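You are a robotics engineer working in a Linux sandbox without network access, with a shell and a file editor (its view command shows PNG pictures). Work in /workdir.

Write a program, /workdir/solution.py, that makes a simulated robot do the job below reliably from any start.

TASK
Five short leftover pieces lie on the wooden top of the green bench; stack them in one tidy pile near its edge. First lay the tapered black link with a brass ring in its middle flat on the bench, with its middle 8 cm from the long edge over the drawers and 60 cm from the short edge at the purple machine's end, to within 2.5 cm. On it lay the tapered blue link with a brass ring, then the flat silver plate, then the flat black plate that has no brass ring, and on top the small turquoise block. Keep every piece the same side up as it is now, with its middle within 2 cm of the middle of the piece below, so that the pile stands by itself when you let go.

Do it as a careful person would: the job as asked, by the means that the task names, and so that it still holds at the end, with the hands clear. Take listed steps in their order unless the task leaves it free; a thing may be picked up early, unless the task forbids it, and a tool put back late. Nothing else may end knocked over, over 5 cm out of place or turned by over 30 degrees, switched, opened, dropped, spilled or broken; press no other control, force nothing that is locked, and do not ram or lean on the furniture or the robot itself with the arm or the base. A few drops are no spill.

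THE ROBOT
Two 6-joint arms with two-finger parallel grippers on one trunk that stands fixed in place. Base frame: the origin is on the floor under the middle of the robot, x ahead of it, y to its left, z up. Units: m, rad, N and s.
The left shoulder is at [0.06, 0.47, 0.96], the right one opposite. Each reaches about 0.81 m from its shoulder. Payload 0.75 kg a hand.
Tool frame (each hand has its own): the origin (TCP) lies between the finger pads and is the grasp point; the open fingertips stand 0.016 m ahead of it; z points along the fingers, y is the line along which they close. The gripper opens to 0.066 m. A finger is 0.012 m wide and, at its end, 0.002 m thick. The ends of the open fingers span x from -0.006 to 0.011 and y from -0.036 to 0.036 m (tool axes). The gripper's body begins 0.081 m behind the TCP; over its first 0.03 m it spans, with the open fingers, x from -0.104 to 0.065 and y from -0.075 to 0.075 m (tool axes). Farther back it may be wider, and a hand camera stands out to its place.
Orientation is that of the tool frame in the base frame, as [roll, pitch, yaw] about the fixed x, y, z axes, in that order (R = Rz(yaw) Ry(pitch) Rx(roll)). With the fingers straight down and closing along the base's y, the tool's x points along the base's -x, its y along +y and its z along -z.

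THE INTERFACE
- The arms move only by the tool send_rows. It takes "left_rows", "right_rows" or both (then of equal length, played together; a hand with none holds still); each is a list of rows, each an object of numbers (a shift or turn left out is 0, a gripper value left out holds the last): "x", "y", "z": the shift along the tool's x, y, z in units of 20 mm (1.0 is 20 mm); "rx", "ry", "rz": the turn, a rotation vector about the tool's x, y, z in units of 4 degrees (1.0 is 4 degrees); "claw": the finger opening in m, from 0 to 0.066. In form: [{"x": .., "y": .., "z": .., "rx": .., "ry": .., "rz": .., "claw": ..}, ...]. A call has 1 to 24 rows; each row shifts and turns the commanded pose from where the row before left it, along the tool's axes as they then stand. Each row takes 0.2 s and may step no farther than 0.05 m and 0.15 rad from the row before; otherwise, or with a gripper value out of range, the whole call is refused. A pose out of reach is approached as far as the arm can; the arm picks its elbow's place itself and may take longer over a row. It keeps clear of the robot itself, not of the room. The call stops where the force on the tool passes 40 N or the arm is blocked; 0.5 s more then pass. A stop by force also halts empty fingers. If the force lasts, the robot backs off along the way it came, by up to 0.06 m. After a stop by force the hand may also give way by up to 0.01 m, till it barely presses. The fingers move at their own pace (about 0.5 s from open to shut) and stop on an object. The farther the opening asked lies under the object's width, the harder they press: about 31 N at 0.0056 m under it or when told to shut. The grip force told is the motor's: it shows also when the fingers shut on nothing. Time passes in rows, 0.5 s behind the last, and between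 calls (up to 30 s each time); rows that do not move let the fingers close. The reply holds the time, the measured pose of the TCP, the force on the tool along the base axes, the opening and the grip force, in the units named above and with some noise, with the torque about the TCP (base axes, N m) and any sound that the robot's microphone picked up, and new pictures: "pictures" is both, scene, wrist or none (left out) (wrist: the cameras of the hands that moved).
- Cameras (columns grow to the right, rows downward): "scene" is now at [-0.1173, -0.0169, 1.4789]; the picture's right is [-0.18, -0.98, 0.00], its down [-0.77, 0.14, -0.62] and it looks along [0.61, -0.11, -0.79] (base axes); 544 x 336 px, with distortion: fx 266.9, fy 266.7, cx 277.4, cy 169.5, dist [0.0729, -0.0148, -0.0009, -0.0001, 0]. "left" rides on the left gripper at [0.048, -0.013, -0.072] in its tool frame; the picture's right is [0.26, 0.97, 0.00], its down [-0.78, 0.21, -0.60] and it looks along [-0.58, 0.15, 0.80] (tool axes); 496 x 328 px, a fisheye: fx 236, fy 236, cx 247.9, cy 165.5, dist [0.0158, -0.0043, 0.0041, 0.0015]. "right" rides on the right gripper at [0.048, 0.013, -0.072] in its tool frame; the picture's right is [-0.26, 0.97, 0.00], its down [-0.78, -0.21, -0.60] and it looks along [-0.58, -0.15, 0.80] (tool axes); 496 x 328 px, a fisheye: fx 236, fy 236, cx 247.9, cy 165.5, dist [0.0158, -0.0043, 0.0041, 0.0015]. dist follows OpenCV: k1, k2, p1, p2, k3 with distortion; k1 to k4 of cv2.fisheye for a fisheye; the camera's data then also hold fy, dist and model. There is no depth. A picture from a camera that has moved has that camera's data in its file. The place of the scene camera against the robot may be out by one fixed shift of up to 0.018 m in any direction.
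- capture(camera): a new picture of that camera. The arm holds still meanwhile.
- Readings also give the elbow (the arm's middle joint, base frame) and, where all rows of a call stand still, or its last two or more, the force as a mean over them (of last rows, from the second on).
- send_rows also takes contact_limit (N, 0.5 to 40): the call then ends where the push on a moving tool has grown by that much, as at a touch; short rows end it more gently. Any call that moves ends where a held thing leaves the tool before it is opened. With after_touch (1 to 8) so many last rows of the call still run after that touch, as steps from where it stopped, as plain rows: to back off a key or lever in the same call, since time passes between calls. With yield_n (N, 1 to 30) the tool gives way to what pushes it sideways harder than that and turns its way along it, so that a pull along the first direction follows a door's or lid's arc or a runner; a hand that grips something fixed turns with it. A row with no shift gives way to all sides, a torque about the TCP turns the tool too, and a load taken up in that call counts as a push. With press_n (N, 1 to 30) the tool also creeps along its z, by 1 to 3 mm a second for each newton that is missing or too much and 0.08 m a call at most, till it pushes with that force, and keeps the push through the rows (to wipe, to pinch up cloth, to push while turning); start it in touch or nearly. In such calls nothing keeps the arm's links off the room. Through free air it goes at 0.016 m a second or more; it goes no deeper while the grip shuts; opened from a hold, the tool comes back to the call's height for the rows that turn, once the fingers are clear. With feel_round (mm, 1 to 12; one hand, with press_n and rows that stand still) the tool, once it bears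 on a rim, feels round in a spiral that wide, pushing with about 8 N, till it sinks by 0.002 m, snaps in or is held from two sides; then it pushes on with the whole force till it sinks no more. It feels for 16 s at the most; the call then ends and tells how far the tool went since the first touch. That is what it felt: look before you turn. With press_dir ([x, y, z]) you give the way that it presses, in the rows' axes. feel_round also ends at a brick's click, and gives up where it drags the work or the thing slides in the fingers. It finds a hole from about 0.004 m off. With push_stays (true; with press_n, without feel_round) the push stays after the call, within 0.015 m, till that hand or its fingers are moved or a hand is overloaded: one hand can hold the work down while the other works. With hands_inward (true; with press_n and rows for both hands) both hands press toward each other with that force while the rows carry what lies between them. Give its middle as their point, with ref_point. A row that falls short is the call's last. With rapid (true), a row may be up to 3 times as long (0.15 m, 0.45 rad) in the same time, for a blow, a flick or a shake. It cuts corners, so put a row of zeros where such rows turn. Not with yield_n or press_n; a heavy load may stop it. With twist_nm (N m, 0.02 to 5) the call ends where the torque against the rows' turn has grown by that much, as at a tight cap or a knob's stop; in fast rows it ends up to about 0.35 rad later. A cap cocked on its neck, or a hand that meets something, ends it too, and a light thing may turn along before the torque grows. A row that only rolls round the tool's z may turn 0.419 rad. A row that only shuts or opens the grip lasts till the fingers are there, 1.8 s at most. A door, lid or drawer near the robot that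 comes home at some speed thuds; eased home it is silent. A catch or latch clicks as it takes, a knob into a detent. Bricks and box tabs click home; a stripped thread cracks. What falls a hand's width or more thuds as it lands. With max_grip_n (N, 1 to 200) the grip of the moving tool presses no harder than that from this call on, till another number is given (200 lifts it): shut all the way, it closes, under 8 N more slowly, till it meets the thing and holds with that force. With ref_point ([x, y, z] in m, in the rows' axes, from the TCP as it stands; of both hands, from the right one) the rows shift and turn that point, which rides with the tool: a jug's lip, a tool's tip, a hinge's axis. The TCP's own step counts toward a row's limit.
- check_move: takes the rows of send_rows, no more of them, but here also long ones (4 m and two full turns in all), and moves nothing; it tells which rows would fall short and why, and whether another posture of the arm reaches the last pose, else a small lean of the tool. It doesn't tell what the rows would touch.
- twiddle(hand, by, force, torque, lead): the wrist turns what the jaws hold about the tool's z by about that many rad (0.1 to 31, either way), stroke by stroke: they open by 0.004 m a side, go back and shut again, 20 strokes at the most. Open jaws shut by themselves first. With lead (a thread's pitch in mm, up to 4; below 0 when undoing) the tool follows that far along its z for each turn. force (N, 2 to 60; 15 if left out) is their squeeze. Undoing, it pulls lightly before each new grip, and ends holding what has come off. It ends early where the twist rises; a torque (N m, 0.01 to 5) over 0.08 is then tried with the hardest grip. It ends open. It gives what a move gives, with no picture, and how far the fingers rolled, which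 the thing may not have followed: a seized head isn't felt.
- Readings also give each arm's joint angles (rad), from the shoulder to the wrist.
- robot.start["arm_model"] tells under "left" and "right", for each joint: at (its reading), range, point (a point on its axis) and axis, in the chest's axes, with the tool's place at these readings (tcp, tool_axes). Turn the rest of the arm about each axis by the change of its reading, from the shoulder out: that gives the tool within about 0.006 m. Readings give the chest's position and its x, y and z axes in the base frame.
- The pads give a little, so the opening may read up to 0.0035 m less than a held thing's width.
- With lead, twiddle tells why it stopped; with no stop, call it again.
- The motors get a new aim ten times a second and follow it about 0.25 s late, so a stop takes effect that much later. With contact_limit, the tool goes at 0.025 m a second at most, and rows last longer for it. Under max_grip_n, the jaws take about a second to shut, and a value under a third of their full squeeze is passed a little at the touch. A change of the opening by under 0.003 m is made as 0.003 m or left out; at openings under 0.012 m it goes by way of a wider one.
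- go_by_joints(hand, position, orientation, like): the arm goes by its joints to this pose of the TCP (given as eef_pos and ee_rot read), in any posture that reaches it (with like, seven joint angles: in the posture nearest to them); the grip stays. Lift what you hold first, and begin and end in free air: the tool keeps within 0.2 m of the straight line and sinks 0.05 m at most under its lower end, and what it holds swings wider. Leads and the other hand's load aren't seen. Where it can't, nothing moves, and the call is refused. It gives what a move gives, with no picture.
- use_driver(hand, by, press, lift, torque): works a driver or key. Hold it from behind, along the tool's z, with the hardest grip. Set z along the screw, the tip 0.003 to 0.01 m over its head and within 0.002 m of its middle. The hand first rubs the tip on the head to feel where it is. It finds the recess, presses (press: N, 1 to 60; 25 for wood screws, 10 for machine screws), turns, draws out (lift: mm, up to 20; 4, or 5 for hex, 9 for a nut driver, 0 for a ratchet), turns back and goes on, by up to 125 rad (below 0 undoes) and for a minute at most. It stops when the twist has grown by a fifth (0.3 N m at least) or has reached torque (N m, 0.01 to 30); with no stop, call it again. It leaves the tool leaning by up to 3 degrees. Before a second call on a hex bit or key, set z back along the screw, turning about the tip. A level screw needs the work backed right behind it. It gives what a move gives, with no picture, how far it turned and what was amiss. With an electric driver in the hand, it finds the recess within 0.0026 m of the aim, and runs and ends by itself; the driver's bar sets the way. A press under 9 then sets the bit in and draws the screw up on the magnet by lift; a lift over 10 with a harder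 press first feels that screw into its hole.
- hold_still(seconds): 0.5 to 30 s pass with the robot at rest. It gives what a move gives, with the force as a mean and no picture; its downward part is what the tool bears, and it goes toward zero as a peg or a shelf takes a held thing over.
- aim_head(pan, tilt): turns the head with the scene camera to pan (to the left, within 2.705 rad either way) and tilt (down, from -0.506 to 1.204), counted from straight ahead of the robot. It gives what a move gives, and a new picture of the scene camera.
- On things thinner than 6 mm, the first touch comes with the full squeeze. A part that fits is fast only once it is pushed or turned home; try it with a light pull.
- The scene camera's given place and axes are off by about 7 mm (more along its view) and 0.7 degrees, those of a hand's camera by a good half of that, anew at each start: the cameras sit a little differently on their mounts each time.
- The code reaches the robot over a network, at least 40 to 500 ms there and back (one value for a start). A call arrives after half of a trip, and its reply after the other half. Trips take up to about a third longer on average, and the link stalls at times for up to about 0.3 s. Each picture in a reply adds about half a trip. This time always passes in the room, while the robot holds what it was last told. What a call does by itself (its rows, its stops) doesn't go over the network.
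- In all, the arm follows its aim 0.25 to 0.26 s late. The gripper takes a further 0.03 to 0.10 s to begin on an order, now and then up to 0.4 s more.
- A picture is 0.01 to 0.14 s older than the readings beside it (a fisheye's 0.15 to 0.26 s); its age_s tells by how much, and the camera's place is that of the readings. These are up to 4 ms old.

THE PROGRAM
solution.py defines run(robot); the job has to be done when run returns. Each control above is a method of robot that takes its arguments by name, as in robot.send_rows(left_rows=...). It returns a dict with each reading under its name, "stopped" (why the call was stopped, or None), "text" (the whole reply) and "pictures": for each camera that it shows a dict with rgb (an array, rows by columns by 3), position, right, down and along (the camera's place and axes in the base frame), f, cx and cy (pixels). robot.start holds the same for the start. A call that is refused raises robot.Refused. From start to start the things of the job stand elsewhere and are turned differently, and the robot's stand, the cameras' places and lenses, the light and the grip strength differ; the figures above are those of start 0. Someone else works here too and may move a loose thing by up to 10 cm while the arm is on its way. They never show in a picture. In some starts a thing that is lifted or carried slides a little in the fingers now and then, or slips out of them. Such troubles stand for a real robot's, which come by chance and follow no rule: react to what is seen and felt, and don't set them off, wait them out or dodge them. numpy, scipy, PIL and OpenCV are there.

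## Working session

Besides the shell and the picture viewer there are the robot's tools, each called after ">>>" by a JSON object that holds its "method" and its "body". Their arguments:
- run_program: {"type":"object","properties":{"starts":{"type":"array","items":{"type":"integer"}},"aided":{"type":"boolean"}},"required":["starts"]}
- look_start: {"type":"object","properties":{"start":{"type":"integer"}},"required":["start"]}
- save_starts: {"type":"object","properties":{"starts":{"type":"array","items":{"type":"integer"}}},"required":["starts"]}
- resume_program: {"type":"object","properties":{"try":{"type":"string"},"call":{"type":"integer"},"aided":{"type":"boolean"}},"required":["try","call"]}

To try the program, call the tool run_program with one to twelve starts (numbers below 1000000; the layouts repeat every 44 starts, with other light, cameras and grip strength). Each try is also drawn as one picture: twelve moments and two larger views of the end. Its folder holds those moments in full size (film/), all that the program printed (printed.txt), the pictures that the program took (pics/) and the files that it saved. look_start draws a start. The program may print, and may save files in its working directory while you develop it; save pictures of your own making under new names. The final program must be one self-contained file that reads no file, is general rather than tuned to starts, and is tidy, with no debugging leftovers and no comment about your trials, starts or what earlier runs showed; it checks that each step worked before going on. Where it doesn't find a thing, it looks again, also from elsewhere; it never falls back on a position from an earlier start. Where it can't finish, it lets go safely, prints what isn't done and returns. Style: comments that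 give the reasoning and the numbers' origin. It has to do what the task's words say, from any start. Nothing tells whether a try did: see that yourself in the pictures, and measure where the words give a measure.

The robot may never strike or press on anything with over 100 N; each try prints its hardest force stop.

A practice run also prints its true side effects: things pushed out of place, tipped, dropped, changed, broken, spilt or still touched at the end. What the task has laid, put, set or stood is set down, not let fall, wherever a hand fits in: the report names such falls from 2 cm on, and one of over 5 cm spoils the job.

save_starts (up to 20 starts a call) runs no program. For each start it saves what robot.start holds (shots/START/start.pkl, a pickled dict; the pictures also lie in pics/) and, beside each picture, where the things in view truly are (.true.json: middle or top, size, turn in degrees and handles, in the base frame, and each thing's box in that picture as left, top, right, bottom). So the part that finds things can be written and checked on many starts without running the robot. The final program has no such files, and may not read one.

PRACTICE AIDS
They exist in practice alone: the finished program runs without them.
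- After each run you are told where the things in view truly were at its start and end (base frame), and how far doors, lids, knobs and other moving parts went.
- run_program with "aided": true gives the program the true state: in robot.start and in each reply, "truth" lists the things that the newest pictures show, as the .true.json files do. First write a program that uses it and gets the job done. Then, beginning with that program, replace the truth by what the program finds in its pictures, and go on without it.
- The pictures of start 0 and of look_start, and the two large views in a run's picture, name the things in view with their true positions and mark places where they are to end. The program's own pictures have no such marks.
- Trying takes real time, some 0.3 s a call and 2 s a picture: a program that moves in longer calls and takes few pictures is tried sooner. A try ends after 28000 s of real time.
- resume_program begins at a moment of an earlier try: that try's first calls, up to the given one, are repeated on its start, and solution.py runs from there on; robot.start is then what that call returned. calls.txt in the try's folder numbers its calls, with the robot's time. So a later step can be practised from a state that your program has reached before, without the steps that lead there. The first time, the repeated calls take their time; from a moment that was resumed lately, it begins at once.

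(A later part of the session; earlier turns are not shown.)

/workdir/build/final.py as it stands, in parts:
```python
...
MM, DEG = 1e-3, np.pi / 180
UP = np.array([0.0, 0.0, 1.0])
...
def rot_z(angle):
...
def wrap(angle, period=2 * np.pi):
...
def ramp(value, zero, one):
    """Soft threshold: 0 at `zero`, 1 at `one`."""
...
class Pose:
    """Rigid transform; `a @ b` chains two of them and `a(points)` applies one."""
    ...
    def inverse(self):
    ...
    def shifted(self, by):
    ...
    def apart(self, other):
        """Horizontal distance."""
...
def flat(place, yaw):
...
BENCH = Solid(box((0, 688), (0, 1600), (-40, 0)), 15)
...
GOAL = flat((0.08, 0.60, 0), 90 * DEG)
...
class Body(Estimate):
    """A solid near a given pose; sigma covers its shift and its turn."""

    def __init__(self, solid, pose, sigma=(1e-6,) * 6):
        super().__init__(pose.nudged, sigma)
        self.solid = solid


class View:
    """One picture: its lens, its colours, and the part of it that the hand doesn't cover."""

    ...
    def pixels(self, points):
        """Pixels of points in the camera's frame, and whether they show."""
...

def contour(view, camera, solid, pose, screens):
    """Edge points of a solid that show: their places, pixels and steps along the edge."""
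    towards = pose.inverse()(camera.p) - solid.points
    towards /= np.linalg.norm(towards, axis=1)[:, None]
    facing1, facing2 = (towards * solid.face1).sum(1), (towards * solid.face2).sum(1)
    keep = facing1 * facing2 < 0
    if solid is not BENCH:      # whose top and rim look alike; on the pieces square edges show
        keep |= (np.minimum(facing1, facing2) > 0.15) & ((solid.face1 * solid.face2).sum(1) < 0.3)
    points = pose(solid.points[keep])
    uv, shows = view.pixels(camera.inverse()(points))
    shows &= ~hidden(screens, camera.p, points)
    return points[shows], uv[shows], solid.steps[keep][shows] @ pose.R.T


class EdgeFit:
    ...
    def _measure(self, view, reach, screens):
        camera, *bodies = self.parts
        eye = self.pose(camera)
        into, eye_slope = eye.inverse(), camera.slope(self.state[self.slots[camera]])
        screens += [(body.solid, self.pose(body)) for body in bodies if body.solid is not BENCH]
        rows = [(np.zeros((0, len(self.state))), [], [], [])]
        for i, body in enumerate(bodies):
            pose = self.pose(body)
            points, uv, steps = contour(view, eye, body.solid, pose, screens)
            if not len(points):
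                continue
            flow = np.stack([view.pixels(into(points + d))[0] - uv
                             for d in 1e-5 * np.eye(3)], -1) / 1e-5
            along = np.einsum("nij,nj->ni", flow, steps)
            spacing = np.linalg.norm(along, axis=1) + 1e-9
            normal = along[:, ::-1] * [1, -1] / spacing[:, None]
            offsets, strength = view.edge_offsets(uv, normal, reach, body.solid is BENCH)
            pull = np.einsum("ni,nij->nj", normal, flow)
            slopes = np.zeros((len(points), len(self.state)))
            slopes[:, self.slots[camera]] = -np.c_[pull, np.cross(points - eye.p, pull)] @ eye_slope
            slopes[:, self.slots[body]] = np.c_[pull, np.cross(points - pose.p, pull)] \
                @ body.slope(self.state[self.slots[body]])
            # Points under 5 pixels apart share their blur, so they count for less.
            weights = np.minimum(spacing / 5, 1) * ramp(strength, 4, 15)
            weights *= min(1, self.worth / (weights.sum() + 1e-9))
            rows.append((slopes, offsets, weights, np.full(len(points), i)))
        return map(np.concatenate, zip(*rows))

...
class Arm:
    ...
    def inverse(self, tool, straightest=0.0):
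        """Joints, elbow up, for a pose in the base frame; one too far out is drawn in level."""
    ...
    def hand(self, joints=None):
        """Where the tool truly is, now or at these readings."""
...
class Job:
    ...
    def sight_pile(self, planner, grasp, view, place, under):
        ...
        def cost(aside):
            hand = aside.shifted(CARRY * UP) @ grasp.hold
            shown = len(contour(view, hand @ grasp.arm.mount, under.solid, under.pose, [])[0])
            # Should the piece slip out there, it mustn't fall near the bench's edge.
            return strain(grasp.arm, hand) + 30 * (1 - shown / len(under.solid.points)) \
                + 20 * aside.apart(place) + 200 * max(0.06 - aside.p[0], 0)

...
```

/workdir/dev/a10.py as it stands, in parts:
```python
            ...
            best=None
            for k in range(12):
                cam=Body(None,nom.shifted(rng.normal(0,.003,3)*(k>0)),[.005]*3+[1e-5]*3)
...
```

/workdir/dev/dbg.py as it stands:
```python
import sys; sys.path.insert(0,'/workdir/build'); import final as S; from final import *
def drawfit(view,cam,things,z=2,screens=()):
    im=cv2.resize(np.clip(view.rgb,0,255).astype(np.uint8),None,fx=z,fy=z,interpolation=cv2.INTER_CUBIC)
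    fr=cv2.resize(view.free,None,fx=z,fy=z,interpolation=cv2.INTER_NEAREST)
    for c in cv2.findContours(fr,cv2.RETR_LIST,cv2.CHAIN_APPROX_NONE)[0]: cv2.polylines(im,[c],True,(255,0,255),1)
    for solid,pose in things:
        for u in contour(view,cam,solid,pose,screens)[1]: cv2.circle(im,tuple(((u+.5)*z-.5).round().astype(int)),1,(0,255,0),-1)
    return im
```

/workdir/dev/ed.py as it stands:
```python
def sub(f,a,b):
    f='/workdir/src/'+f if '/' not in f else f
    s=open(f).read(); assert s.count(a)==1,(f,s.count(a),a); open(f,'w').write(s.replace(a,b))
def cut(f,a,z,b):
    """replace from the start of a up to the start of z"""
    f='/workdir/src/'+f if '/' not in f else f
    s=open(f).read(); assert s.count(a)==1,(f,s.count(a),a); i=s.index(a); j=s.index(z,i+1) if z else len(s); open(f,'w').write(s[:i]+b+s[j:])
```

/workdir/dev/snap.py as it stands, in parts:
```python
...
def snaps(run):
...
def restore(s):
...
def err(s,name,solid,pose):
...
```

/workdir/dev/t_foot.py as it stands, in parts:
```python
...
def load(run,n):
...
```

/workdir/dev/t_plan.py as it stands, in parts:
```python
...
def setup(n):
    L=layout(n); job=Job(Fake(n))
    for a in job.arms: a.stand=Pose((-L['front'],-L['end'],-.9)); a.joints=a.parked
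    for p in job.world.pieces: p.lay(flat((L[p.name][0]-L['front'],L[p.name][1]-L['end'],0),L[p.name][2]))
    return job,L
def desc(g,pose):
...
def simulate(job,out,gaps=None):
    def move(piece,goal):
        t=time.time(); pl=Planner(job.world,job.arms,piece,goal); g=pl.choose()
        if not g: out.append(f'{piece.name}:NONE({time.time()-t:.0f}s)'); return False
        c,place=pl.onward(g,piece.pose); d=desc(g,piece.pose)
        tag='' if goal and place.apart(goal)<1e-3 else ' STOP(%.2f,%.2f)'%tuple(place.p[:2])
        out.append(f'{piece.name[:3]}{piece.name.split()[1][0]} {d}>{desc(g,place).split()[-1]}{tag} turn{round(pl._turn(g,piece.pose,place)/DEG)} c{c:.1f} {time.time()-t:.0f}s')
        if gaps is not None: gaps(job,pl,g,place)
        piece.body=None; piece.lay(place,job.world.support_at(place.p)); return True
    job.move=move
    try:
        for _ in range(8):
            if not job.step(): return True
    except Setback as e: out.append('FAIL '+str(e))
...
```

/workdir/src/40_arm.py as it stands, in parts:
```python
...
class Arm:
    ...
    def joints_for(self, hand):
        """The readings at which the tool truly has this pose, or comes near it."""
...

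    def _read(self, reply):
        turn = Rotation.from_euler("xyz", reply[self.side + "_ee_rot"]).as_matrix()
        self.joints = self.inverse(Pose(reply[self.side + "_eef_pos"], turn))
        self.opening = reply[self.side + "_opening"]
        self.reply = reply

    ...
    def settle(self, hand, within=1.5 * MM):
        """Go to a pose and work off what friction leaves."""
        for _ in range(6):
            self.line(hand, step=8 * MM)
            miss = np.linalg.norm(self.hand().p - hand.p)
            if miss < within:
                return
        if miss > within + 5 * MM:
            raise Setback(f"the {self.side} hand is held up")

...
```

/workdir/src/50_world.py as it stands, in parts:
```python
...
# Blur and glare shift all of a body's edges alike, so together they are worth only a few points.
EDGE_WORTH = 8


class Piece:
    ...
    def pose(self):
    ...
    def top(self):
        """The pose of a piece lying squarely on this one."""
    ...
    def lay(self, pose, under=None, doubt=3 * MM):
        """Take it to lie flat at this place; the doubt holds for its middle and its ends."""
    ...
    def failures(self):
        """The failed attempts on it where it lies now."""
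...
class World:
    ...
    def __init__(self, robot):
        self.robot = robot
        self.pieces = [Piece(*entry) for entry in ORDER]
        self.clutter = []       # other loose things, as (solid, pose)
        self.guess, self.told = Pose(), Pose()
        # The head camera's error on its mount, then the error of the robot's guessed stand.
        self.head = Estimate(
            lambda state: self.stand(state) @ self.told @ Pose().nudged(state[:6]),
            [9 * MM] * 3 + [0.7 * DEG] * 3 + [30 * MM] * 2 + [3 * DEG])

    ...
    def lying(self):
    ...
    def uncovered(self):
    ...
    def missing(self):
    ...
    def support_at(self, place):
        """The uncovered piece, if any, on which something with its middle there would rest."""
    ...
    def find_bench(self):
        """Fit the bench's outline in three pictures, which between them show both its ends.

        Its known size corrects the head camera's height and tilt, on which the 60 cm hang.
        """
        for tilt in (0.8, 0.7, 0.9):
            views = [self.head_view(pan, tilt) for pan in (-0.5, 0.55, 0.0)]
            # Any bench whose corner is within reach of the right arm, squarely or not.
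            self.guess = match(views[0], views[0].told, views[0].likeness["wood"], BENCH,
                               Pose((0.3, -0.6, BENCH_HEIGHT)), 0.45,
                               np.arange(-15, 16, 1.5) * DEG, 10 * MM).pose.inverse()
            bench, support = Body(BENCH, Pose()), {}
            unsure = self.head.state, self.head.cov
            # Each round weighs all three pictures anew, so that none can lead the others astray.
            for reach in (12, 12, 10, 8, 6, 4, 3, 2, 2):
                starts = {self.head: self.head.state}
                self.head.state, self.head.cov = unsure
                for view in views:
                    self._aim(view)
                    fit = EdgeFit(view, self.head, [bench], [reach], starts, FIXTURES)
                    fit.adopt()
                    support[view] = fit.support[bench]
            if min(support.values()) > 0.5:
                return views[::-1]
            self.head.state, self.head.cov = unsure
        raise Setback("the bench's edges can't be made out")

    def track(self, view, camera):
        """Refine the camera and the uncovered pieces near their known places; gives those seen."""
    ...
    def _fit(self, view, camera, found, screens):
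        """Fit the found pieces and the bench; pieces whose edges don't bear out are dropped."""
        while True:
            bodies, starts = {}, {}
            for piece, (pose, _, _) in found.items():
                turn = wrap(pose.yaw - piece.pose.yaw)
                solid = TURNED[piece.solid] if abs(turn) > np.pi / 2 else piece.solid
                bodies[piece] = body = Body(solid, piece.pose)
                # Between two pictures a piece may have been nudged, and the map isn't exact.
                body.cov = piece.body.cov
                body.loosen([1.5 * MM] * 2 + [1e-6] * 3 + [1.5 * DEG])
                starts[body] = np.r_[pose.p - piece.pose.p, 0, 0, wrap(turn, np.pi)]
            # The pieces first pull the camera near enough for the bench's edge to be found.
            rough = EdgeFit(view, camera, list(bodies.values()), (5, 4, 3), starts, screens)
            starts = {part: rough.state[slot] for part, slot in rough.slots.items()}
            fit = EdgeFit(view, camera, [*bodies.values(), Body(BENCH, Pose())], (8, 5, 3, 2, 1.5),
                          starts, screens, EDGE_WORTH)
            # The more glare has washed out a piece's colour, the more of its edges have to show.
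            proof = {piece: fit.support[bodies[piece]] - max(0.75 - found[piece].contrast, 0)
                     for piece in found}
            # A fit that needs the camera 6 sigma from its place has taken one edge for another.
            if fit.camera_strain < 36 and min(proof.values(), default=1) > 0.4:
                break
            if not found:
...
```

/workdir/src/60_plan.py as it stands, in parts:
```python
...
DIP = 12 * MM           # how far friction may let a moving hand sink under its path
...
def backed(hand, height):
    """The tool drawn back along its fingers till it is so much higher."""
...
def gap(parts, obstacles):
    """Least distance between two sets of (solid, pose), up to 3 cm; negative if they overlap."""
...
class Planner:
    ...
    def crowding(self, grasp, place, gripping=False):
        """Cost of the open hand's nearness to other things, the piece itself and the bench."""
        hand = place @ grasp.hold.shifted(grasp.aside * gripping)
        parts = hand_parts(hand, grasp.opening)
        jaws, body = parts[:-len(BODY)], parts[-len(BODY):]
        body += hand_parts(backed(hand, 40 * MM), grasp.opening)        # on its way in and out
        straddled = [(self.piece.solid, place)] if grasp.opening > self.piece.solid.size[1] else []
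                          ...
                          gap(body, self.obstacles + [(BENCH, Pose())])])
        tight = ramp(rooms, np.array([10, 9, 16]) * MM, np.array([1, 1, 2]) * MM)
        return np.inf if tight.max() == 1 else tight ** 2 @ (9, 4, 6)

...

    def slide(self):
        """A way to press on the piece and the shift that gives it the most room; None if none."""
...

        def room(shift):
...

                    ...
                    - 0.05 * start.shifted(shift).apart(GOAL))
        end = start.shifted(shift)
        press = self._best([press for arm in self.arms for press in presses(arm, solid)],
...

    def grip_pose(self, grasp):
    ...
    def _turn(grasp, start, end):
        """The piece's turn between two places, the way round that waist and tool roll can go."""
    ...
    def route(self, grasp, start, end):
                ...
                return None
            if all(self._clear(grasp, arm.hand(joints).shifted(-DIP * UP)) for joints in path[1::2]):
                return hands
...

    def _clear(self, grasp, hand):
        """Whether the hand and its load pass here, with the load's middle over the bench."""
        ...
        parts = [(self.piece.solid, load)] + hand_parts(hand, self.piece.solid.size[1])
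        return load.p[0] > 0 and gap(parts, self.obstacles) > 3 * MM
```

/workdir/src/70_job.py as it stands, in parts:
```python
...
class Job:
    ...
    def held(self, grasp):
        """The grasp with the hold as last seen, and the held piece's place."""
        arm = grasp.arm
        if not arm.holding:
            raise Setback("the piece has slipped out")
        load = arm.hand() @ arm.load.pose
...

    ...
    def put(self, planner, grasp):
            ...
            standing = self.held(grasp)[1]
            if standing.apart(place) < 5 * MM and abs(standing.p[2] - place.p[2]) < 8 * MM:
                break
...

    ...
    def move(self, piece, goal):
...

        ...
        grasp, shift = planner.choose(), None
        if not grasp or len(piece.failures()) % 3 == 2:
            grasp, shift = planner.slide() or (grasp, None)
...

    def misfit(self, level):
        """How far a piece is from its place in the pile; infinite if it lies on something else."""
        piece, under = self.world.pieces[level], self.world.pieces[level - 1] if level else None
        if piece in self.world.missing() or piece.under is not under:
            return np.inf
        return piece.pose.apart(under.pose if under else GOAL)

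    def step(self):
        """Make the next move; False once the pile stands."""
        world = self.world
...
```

```bash
cd /workdir; for s in 9 13 11; do tail -32 runs/012_start$s/log.txt | grep -A30 "carried" | grep "look\|load su\|touch\|SURVEY" | sed 's/ strain\[[-0-9 ]*\]//; s/ state.*LOAD/ LOAD/; s/moved\[[^]]*\]\[[^]]*\]//' | cut -c1-200 | grep -v SURVEY | tail -6; echo; done
```

```text
235   load su [87] LOAD[139.0 543.8 78.9] tilt[0.8 0.1] err[-2.0 -4.3 -3.1] -0.6 TILT1
235 look r hand[136 544 98]  sc[91/100] su[73 65]  LOAD[135.3 547.3 75.9] tilt[0.8 0.3] err[-5.7 -0.8 -6.1] -0.1 TILT1 :: blap[84 602 42] -91^ err[-0.6 -5.0 0.2] 0.2
238   load su [82] LOAD[83.8 603.6 86.6] tilt[0.0 -0.2] err[-5.2 -1.4 -6.4] 0.3 TILT1
245   touch miss [1.9 1.5 -6.9] F [-4.3, -3.3, 2.8]
246   load su [82] LOAD[86.2 603.9 45.6] tilt[1.0 0.2] err[-4.8 -2.3 -6.4] 0.3 TILT1
249 look r hand[93 572 122]  sc[99/100] su[77 90]  :: turb[92 604 52] 90^ err[1.3 -2.1 -0.1] 0.7

251   load su [82] LOAD[146.5 570.1 78.3] tilt[0.2 0.5] err[-3.4 0.1 0.3] -0.0 TILT1
251 look r hand[148 568 100]  sc[82/97] su[69 75]  LOAD[147.8 569.2 78.0] tilt[0.0 0.5] err[-2.1 -0.8 0.0] -0.3 TILT1 :: blap[88 598 41] 90^ err[2.1 0.2 -1.3] 0.5
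254   load su [82] LOAD[89.7 597.5 80.3] tilt[-0.3 0.0] err[-2.3 -1.4 -0.7] -0.3 TILT1
263   touch miss [1.4 -0.4 0.5] F [-8.2, -7.1, -1.0]
264   load su [86] LOAD[89.8 598.0 51.6] tilt[1.3 -0.1] err[-2.2 -2.2 -0.4] -0.7
267 look r hand[92 585 129]  sc[96/100] su[86 50]  :: turb[90 600 51] 92^ err[-1.9 -0.1 -1.3] 0.5

211   load su [70] LOAD[139.6 571.1 85.3] tilt[0.6 -1.5] err[-1.7 -2.0 -0.7] -0.2 TILT1
211 look r hand[137 571 103]  sc[86/88] su[74 31]  LOAD[137.6 573.1 83.2] tilt[0.6 -1.3] err[-3.7 -0.0 -2.8] -0.1 TILT1 :: blap[81 598 42] -90^ err[-1.0 -5.1 0.5] 0.3
214   load su [70] LOAD[81.7 598.3 82.3] tilt[-0.1 -0.6] err[-3.4 0.3 -2.7] -0.0 TILT1
222   touch miss [1.8 1.5 -2.9] F [0.8, 1.2, 8.1]
223   load su [73] LOAD[83.2 599.7 49.8] tilt[-0.1 -0.9] err[-3.9 0.7 -2.2] -0.4 TILT1
226 look r hand[84 577 123]  sc[86/100] su[88 30]  :: turb[84 599 52] 89^ err[-3.3 -0.6 0.3] -0.6
```

```bash
cd /workdir; export PYTHONPATH=$PYTHONPATH:dev; cat > dev/zoom.py <<'E'
# RUN:CALL:piece index -> crop round the piece, with the whole fitted pile drawn in the lower row
from snap import *
ims=[]
for a in sys.argv[1:]:
    run,c,i=a.split(':'); s=[s for s in snaps(run) if s['call']==int(c)][0]; w,v,cam,arm=restore(s); p=w.pieces[int(i)]; w.track(v,cam)
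    uv=v.pixels(cam.pose.inverse()(p.pose(p.solid.corners)))[0]; c=uv.mean(0); h=max(np.ptp(uv,axis=0).max()*.7,20); z=180/h
    M=np.array([[z,0,180-z*c[0]],[0,z,180-z*c[1]]])
    A=cv2.warpAffine(np.clip(255*(v.rgb/255)**.7,0,255).astype(np.uint8),M,(360,360),flags=cv2.INTER_CUBIC); B=A.copy(); th=[(q.solid,q.pose) for q in w.lying()]
    for q in w.lying():
        for u in contour(v,cam.pose,q.solid,q.pose,th)[1]: cv2.circle(B,tuple((M@np.r_[u,1]).round().astype(int)),1,(0,255,0) if q is p else (255,0,0),-1)
    ims.append(np.vstack([A,B]))
cv2.imwrite('pics/a.png',np.hstack(ims)[...,::-1])
E
python dev/zoom.py 012_start9:235:3 012_start13:251:3 012_start11:211:3
```

```text
(no output)
```

View /workdir/pics/a.png

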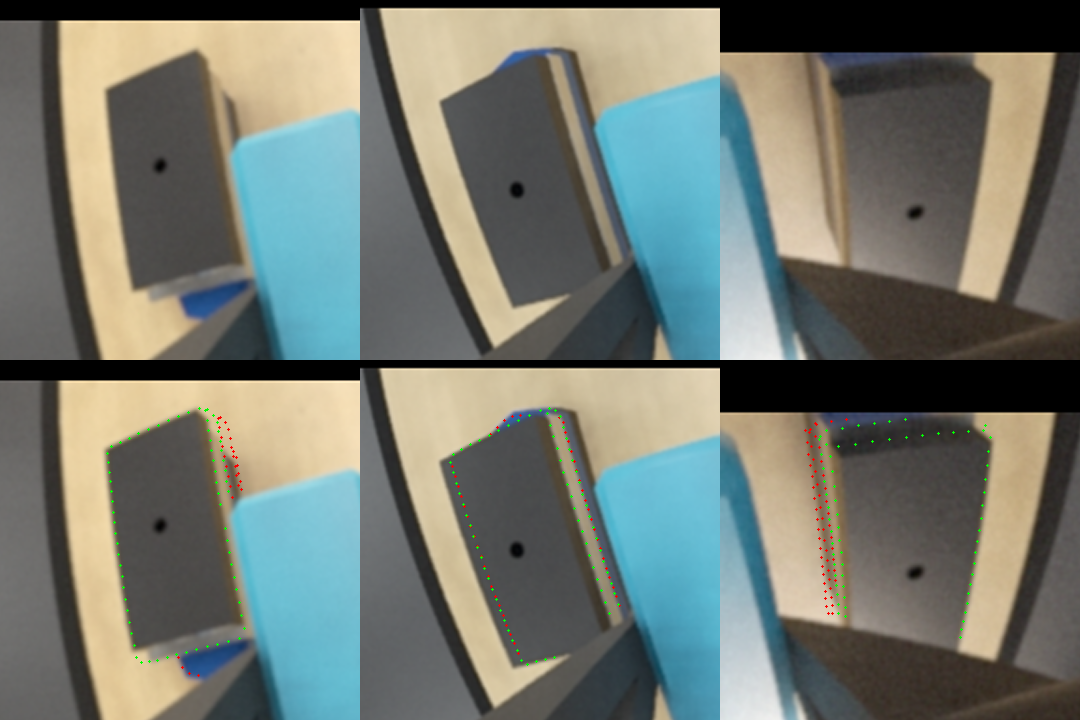

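```bash
cd /workdir; export PYTHONPATH=$PYTHONPATH:dev; python - <<'E'
from ed import *
f='30_vision.py'
sub(f,'''    """A solid near a given pose; sigma covers its shift and its turn."""

    def __init__(self, solid, pose, sigma=(1e-6,) * 6):
        super().__init__(pose.nudged, sigma)
        self.solid = solid
''','''    """A solid near a given pose; sigma covers its shift and its turn.

    Its outline is fitted and, with `creases`, also the square edges between two faces that show.
    """

    def __init__(self, solid, pose, sigma=(1e-6,) * 6, creases=True):
        super().__init__(pose.nudged, sigma)
        self.solid, self.creases = solid, creases
''')
sub(f,"def contour(view, camera, solid, pose, screens):","def contour(view, camera, solid, pose, screens=(), creases=True):")
sub(f,"    if solid is not BENCH:      # whose top and rim look alike; on the pieces square edges show\n","    if creases:\n")
sub(f,"contour(view, eye, body.solid, pose, screens)","contour(view, eye, body.solid, pose, screens, body.creases)")
f='50_world.py'
sub(f,"            bench, support = Body(BENCH, Pose()), {}","            bench, support = self.bench, {}")
sub(f,"[*bodies.values(), Body(BENCH, Pose())]","[*bodies.values(), self.bench]")
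sub(f,"        self.guess, self.told = Pose(), Pose()\n","        self.bench = Body(BENCH, Pose(), creases=False)     # its top and rim look alike\n        self.guess, self.told = Pose(), Pose()\n")
sub(f,"                bodies[piece] = body = Body(solid, piece.pose)\n","                # On a pile, a faint crease would be drawn to the bold lines between the layers.\n                bodies[piece] = body = Body(solid, piece.pose, creases=not piece.under or CREASE)\n")
sub(f,"EDGE_WORTH = 8\n","EDGE_WORTH = 8\nCREASE = False\n")
sub('70_job.py',"under.solid, under.pose, [])[0])","under.solid, under.pose)[0])")
sub('dev/dbg.py',"contour(view,cam,solid,pose,screens)","contour(view,cam,solid,pose,screens,solid is not BENCH)")
E
./build.sh dev; cat > dev/t_pile.py <<'E'
from snap import *
import final
final.CREASE=bool(int(sys.argv[1])); R={}; miss=0
for run in '011_start0 011_start1 010_start5 012_start9 012_start13 012_start11 012_start14 012_start19'.split():
    done=set()
    for s in snaps(run):
        if s['call'] in done: continue
        done.add(s['call']); w,v,cam,arm=restore(s); top=[p for p in w.uncovered() if p.under]
        if not top: continue
        p=top[0]; d=cam.pose.apart(p.pose); seen=w.track(v,cam); e=err(s,p.name,p.solid,p.pose)
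        kind='head' if not arm else 'lookout' if arm.load and d<.13 else 'near' if d<.13 else 'far'
        if p not in seen or e is None:
            if kind!='far': miss+=1; print('miss',run,s['call'],kind,p.name)
            continue
        if kind=='lookout':
            l=err(s,arm.name,arm.load.solid,arm.hand()@arm.load.pose)
            if l is None: continue
            e=e-l
        R.setdefault((kind,p.name),[]).append(e)
for k in sorted(R): E=np.array(R[k]); print(k,len(E),'rms',np.sqrt((E**2).mean(0)),'max',np.abs(E).max(0))
E
(python dev/t_pile.py 0 > /tmp/a.txt 2>&1 &); python dev/t_pile.py 1 > /tmp/b.txt 2>&1; sleep 10; paste /tmp/b.txt /tmp/a.txt | sed "s/\t([^)]*)/ || /" | cut -c1-170
```

```text
miss 011_start1 210 near silver plate	miss 011_start1 210 near silver plate
miss 010_start5 231 near blue link	miss 010_start5 231 near blue link
miss 010_start5 233 near blue link	miss 010_start5 233 near blue link
miss 010_start5 236 near blue link	miss 010_start5 236 near blue link
miss 010_start5 241 lookout blue link	miss 010_start5 241 lookout blue link
miss 012_start9 162 near silver plate	miss 012_start9 162 near silver plate
miss 012_start9 164 near silver plate	miss 012_start9 164 near silver plate
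miss 012_start9 172 near silver plate	miss 012_start9 172 near silver plate
miss 012_start9 178 lookout silver plate	miss 012_start9 178 lookout silver plate
('far', 'black plate') 17 rms [5.1 1.2 0.6] max [8.2 3.5 1.1]	miss 012_start13 227 head black plate
('far', 'blue link') 5 rms [1.8 1.9 0.2] max [2.1 2.6 0.2] ||  17 rms [4.7 0.9 0.5] max [8.1 2.3 1.1]
('far', 'silver plate') 2 rms [2.  0.6 0.1] max [2.  0.7 0.1] ||  5 rms [1.5 1.9 0.1] max [2.2 2.6 0.2]
('far', 'turquoise block') 2 rms [2.1 1.2 0.1] max [2.6 1.7 0.2] ||  2 rms [2.3 2.1 0. ] max [2.5 2.8 0. ]
('head', 'black plate') 10 rms [2.3 2.  0.4] max [4.6 4.  1. ] ||  2 rms [2.1 1.2 0.1] max [2.6 1.7 0.2]
('head', 'blue link') 13 rms [1.6 1.3 0.2] max [2.4 2.6 0.3] ||  9 rms [2.1 1.9 0.2] max [3.4 3.3 0.4]
('head', 'silver plate') 10 rms [1.9 1.1 0.1] max [3.  1.8 0.2] ||  13 rms [1.6 1.2 0.1] max [2.4 2.4 0.3]
('head', 'turquoise block') 8 rms [2.2 1.1 0.5] max [3.3 1.8 1.2] ||  10 rms [1.7 1.1 0.1] max [2.8 1.9 0.2]
('lookout', 'black plate') 7 rms [2.8 2.7 2.9] max [5.1 5.  6.3] ||  8 rms [2.2 1.1 0.5] max [3.3 1.8 1.2]
('lookout', 'blue link') 10 rms [0.7 2.5 1.1] max [1.3 7.6 2.3] ||  7 rms [2.3 2.1 1.4] max [6.  3.9 2.5]
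('lookout', 'silver plate') 11 rms [0.9 2.6 2.2] max [2.8 6.4 6.7] ||  10 rms [1.1 2.5 1.1] max [2.9 7.6 2.3]
('near', 'black plate') 8 rms [2.6 2.6 0.2] max [4.9 4.7 0.4] ||  11 rms [1.5 1.1 2.5] max [4.  2.  7.2]
('near', 'blue link') 8 rms [2.5 1.2 0.1] max [4.1 2.3 0.1] ||  8 rms [2.6 2.7 0.2] max [4.9 4.7 0.4]
('near', 'silver plate') 8 rms [2.3 1.2 0.2] max [3.5 1.8 0.3] ||  8 rms [2.5 1.2 0.1] max [4.1 2.3 0.1]
('near', 'turquoise block') 6 rms [2.9 0.9 0.5] max [3.7 2.  1.3] ||  8 rms [2.3 1.2 0.2] max [3.5 1.8 0.3]
 ||  6 rms [2.9 0.9 0.5] max [3.7 2.  1.3]
```

```bash
cd /workdir; export PYTHONPATH=$PYTHONPATH:dev; python - <<'E'
from ed import *
f='30_vision.py'
sub(f,'''    """A solid near a given pose; sigma covers its shift and its turn.

    Its outline is fitted and, with `creases`, also the square edges between two faces that show.
    """

    def __init__(self, solid, pose, sigma=(1e-6,) * 6, creases=True):
        super().__init__(pose.nudged, sigma)
        self.solid, self.creases = solid, creases
''','''    """A solid near a given pose; sigma covers its shift and its turn."""

    def __init__(self, solid, pose, sigma=(1e-6,) * 6):
        super().__init__(pose.nudged, sigma)
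        self.solid = solid
''')
sub(f,"screens=(), creases=True):","screens=()):")
sub(f,"    if creases:\n","    if solid is not BENCH:      # whose top and rim look alike; on the pieces square edges show\n")
sub(f,"pose, screens, body.creases)","pose, screens)")
f='50_world.py'
sub(f,"            bench, support = self.bench, {}","            bench, support = Body(BENCH, Pose()), {}")
sub(f,"[*bodies.values(), self.bench]","[*bodies.values(), Body(BENCH, Pose())]")
sub(f,"        self.bench = Body(BENCH, Pose(), creases=False)     # its top and rim look alike\n","")
sub(f,"                # On a pile, a faint crease would be drawn to the bold lines between the layers.\n                bodies[piece] = body = Body(solid, piece.pose, creases=not piece.under or CREASE)\n","                bodies[piece] = body = Body(solid, piece.pose)\n")
sub(f,"CREASE = False\n","")
sub('dev/dbg.py',",screens,solid is not BENCH)",",screens)")
f='40_arm.py'
sub(f,'''        """Go to a pose and work off what friction leaves."""
''','''        """Go to a pose, or as near as the arm reaches, and work off what friction leaves."""
        hand = self.reachable(hand)
''')
sub(f,'''    def _read(self, reply):''','''    def reachable(self, hand):
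        return self.hand(self.joints_for(hand))

    def _read(self, reply):''')
f='60_plan.py'
sub(f,'''        arm = grasp.arm
        hands = [arm.hand(arm.joints_for(backed(self.grip_pose(grasp), height)))
''','''        hands = [grasp.arm.reachable(backed(self.grip_pose(grasp), height))
''')
sub(f,'''        tight = ramp(rooms,''','''        if gripping and grasp.skew:     # the fingers swing the piece square, and shift it by 1 cm
            swung = self.piece.solid, place @ flat((0, 0, 0), grasp.skew * DEG)
            rooms[0] = min(rooms[0], gap([swung], self.obstacles) - 10 * MM)
        tight = ramp(rooms,''')
cut(f,"    def slide(self):","        end = start.shifted(shift)",'''    def room(self, shift=0):
        return gap([(self.piece.solid, self.piece.pose.shifted(shift))], self.obstacles)

    def cramped(self, grasp):
        """Whether the fingers would come within about 6 mm of a close neighbour."""
        return self.room() < 25 * MM and self.crowding(grasp, self.piece.pose, gripping=True) > 2

    def slide(self):
        """A way to press on the piece and the shift that gives it the most room; None if none."""
        start, solid, room = self.piece.pose, self.piece.solid, self.room()
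        shifts = [rot_z(way * DEG) @ (length, 0, 0)
                  for way in range(0, 360, 30) for length in (0.025, 0.04, 0.06)]
        # Its middle stays 4 cm inside the bench, and it comes no nearer to anything on the way.
        shifts = [shift for shift in shifts if (start.p + shift)[0] > 0.04
                  and self.room(shift) > min(room + 5 * MM, 25 * MM)
                  and all(self.room(shift * share) > min(room, 10 * MM) - MM
                          for share in (0.2, 0.5, 0.75))]
        if self.piece.under or not shifts:
            return None
        shift = max(shifts, key=lambda shift: self.room(shift) - 0.1 * np.linalg.norm(shift)
                    - 0.05 * start.shifted(shift).apart(GOAL))
''')
sub(f,"            if all(self._clear(grasp, arm.hand(joints).shifted(-DIP * UP)) for joints in path[1::2]):","            if all(self._clear(grasp, arm.hand(joints).shifted(-DIP * UP)) for joints in path):")
sub(f,"gap(parts, self.obstacles) > 3 * MM","gap(parts, self.obstacles) > 8 * MM")
f='70_job.py'
sub(f,"if not grasp or len(piece.failures()) % 3 == 2:","if not grasp or planner.cramped(grasp) or len(piece.failures()) % 3 == 2:")
sub(f,"abs(standing.p[2] - place.p[2]) < 8 * MM","abs(standing.p[2] - place.p[2]) < 9 * MM")
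cut(f,"    def misfit(","    def step(",'''    def misfit(self, level):
        """How far a piece's middle or ends are from their places; infinite if not in the pile."""
        piece, under = self.world.pieces[level], self.world.pieces[level - 1] if level else None
        if piece in self.world.missing() or piece.under is not under:
            return np.inf
        place = under.pose if under else GOAL
        return max(piece.pose.apart(place), 40 * MM * abs(wrap(piece.pose.yaw - place.yaw, np.pi)))

''')
t='dev/t_plan.py'
sub(t,"        if not g: out.append(f'{piece.name}:NONE({time.time()-t:.0f}s)'); return False\n",
"""        if goal and not pl.ends: out.append('NOROOM'); return False
        if not g or pl.cramped(g):
            s=pl.slide()
            if s:
                out.append('SLIDE %s r%.0f %s %s'%(piece.name,pl.room()*1e3,g and round(pl.crowding(g,piece.pose,True),1),(s[1][:2]*1e3).round())); piece.lay(piece.pose.shifted(s[1])); piece.sure=True; return True
        if not g: out.append(f'{piece.name}:NONE({time.time()-t:.0f}s)'); return False
""")
sub(t,"job.world.support_at(place.p)); return True","job.world.support_at(place.p)); piece.sure=True; return True")
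sub(t,"L[p.name][2]))\n","L[p.name][2])); p.sure=True\n")
sub(t,"range(8)","range(12)")
sub(t,"out.append(f'{piece.name[:3]}{piece.name.split()[1][0]} {d}>{desc(g,place).split()[-1]}{tag} turn{round(pl._turn(g,piece.pose,place)/DEG)} c{c:.1f} {time.time()-t:.0f}s')",
  "out.append(f'{piece.name[:3]}{piece.name.split()[1][0]} {d}{tag} k{pl.crowding(g,piece.pose,True):.0f}/{pl.crowding(g,place):.0f}'.replace(' s0','').replace(' a0','').replace(' k0/0','')+(f' {time.time()-t:.0f}s' if time.time()-t>10 else ''))")
E
./build.sh dev; (python dev/t_plan.py 0 1 2 3 4 5 6 7 8 9 > /tmp/a.txt 2>&1 &); python dev/t_plan.py 10 11 12 13 14 15 16 17 18 19 > /tmp/b.txt 2>&1; sleep 20; cat /tmp/a.txt /tmp/b.txt | cut -c1-260
```

```text
0 f0.35 e-0.60 blal r l35 e0.62 | blul l l22 e1.09 | silp r l22 e1.52 | blap l l22 e0.92 | turb l l40 e0.73 k0/3
1 f0.30 e-0.60 blal r l12 e1.50 | blul l l12 e1.70 | SLIDE silver plate r7 None [-25.   0.] | silp r l12 e1.41 | blap l l-12 e1.11 | turb l l-45 a4 e0.43 k1/3
2 f0.30 e-0.55 blal l l0 e0.97 | blul l l0 e1.43 | SLIDE silver plate r20 5.2 [-12.  22.] | silp r l22 e1.29 k1/0 | blap l l12 e1.26 | turb l l30 e0.71 k0/3
3 f0.25 e-0.55 blal l l12 e0.91 | blul l l0 e1.34 | silp r l22 e2.07 | blap l l0 e1.84 | turb l l30 e0.71 k0/3
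4 f0.30 e-0.55 blal r l-22 e0.78 k1/0 | blul l l0 e1.42 | SLIDE silver plate r22 4.4 [-12.  22.] | silp r l22 e1.20 | blap l l-12 e0.87 | turb l l22 e0.79 k0/3
5 f0.35 e-0.50 blal l l30 e0.86 | blul l l0 e1.43 | SLIDE silver plate r4 None [-35.  20.] | silp r l-45 a4 e1.22 k2/0 | blap l l0 e1.03 | turb l l22 e0.80 k0/3
6 f0.35 e-0.50 blal l l12 e0.92 | SLIDE blue link r13 6.2 [ 22. -13.] | blul l l0 e1.09 | silp r l12 e0.74 STOP(0.08,0.40) k1/0 | silp l l-40 e0.80 | blap l l0 e1.59 | turb l l-45 s20 e0.68 STOP(0.16,0.70) 15s | turb l l12 e1.03 k0/3
7 f0.25 e-0.75 blal r l0 e1.39 | blul r l12 e0.84 | silp r l0 e1.56 | blap l l-45 e1.66 | turb r l0 e0.88 k0/3
8 f0.30 e-0.55 blal l l12 e0.93 | blul l l22 e0.87 | silp r l22 a4 e1.24 k2/0 | blap l l12 e1.69 | turb l l40 e0.72 k0/3
9 f0.25 e-0.65 blal r l0 e1.05 | blul l l22 e1.22 | SLIDE silver plate r6 None [-25.   0.] | silp r l12 e1.65 | blap l l-22 e0.92 | turb r l-30 a4 e0.48 k4/3
10 f0.30 e-0.50 blal l l0 e1.22 | blul l l0 e1.38 | silp r l40 e1.58 | blap l l0 e1.70 | turb l l40 e0.65 k0/3
11 f0.25 e-0.65 blal r l0 e1.53 | blul l l22 e1.71 | silp r l0 e1.45 | blap l l-22 e1.18 | turb r l-22 a4 e0.41 k3/3
12 f0.35 e-0.55 blal l l12 e0.94 | blul l l12 e1.48 | silp r l35 e1.20 | blap l l-12 e1.24 | turb l l22 e1.33 k0/3
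13 f0.25 e-0.65 blal r l12 e0.85 | blul l l22 e1.50 | silp r l0 e1.80 | blap l l-22 e1.54 | turb r l12 e0.52 k0/3
14 f0.30 e-0.55 blal l l0 e0.96 | blul l l0 e1.46 | SLIDE silver plate r11 None [-22.  12.] | silp r l22 e1.24 k1/0 11s | blap l l12 e1.05 | turb l l22 e0.77 k0/3
15 f0.25 e-0.55 blal l l22 e0.86 | blul l l0 e1.81 | silp r l22 e1.87 | blap l l0 e1.07 | turb l l40 a4 e0.62 k2/3 12s
16 f0.30 e-0.60 blal r l30 e0.72 | blul l l12 e1.53 | silp r l12 e1.22 | blap l l22 e1.19 | turb l l30 e0.73 k0/3
17 f0.25 e-0.75 blal r l0 e1.65 | blul r l40 e0.80 | silp r l0 e1.38 | blap l l40 e1.21 | turb r l-22 e0.78 k0/3
18 f0.25 e-0.75 blal r l12 e1.31 | blul r l22 e0.81 | silp r l0 e1.88 | blap l l40 e1.05 | turb r l22 e0.85 k0/3
19 f0.30 e-0.50 blal l l22 e0.73 | blul l l0 e1.60 | silp r l40 e1.90 | blap l l0 e1.02 | turb l l-45 s34 e0.71 STOP(0.16,0.70) k4/2 12s | turb l l0 e1.15 k0/3
```

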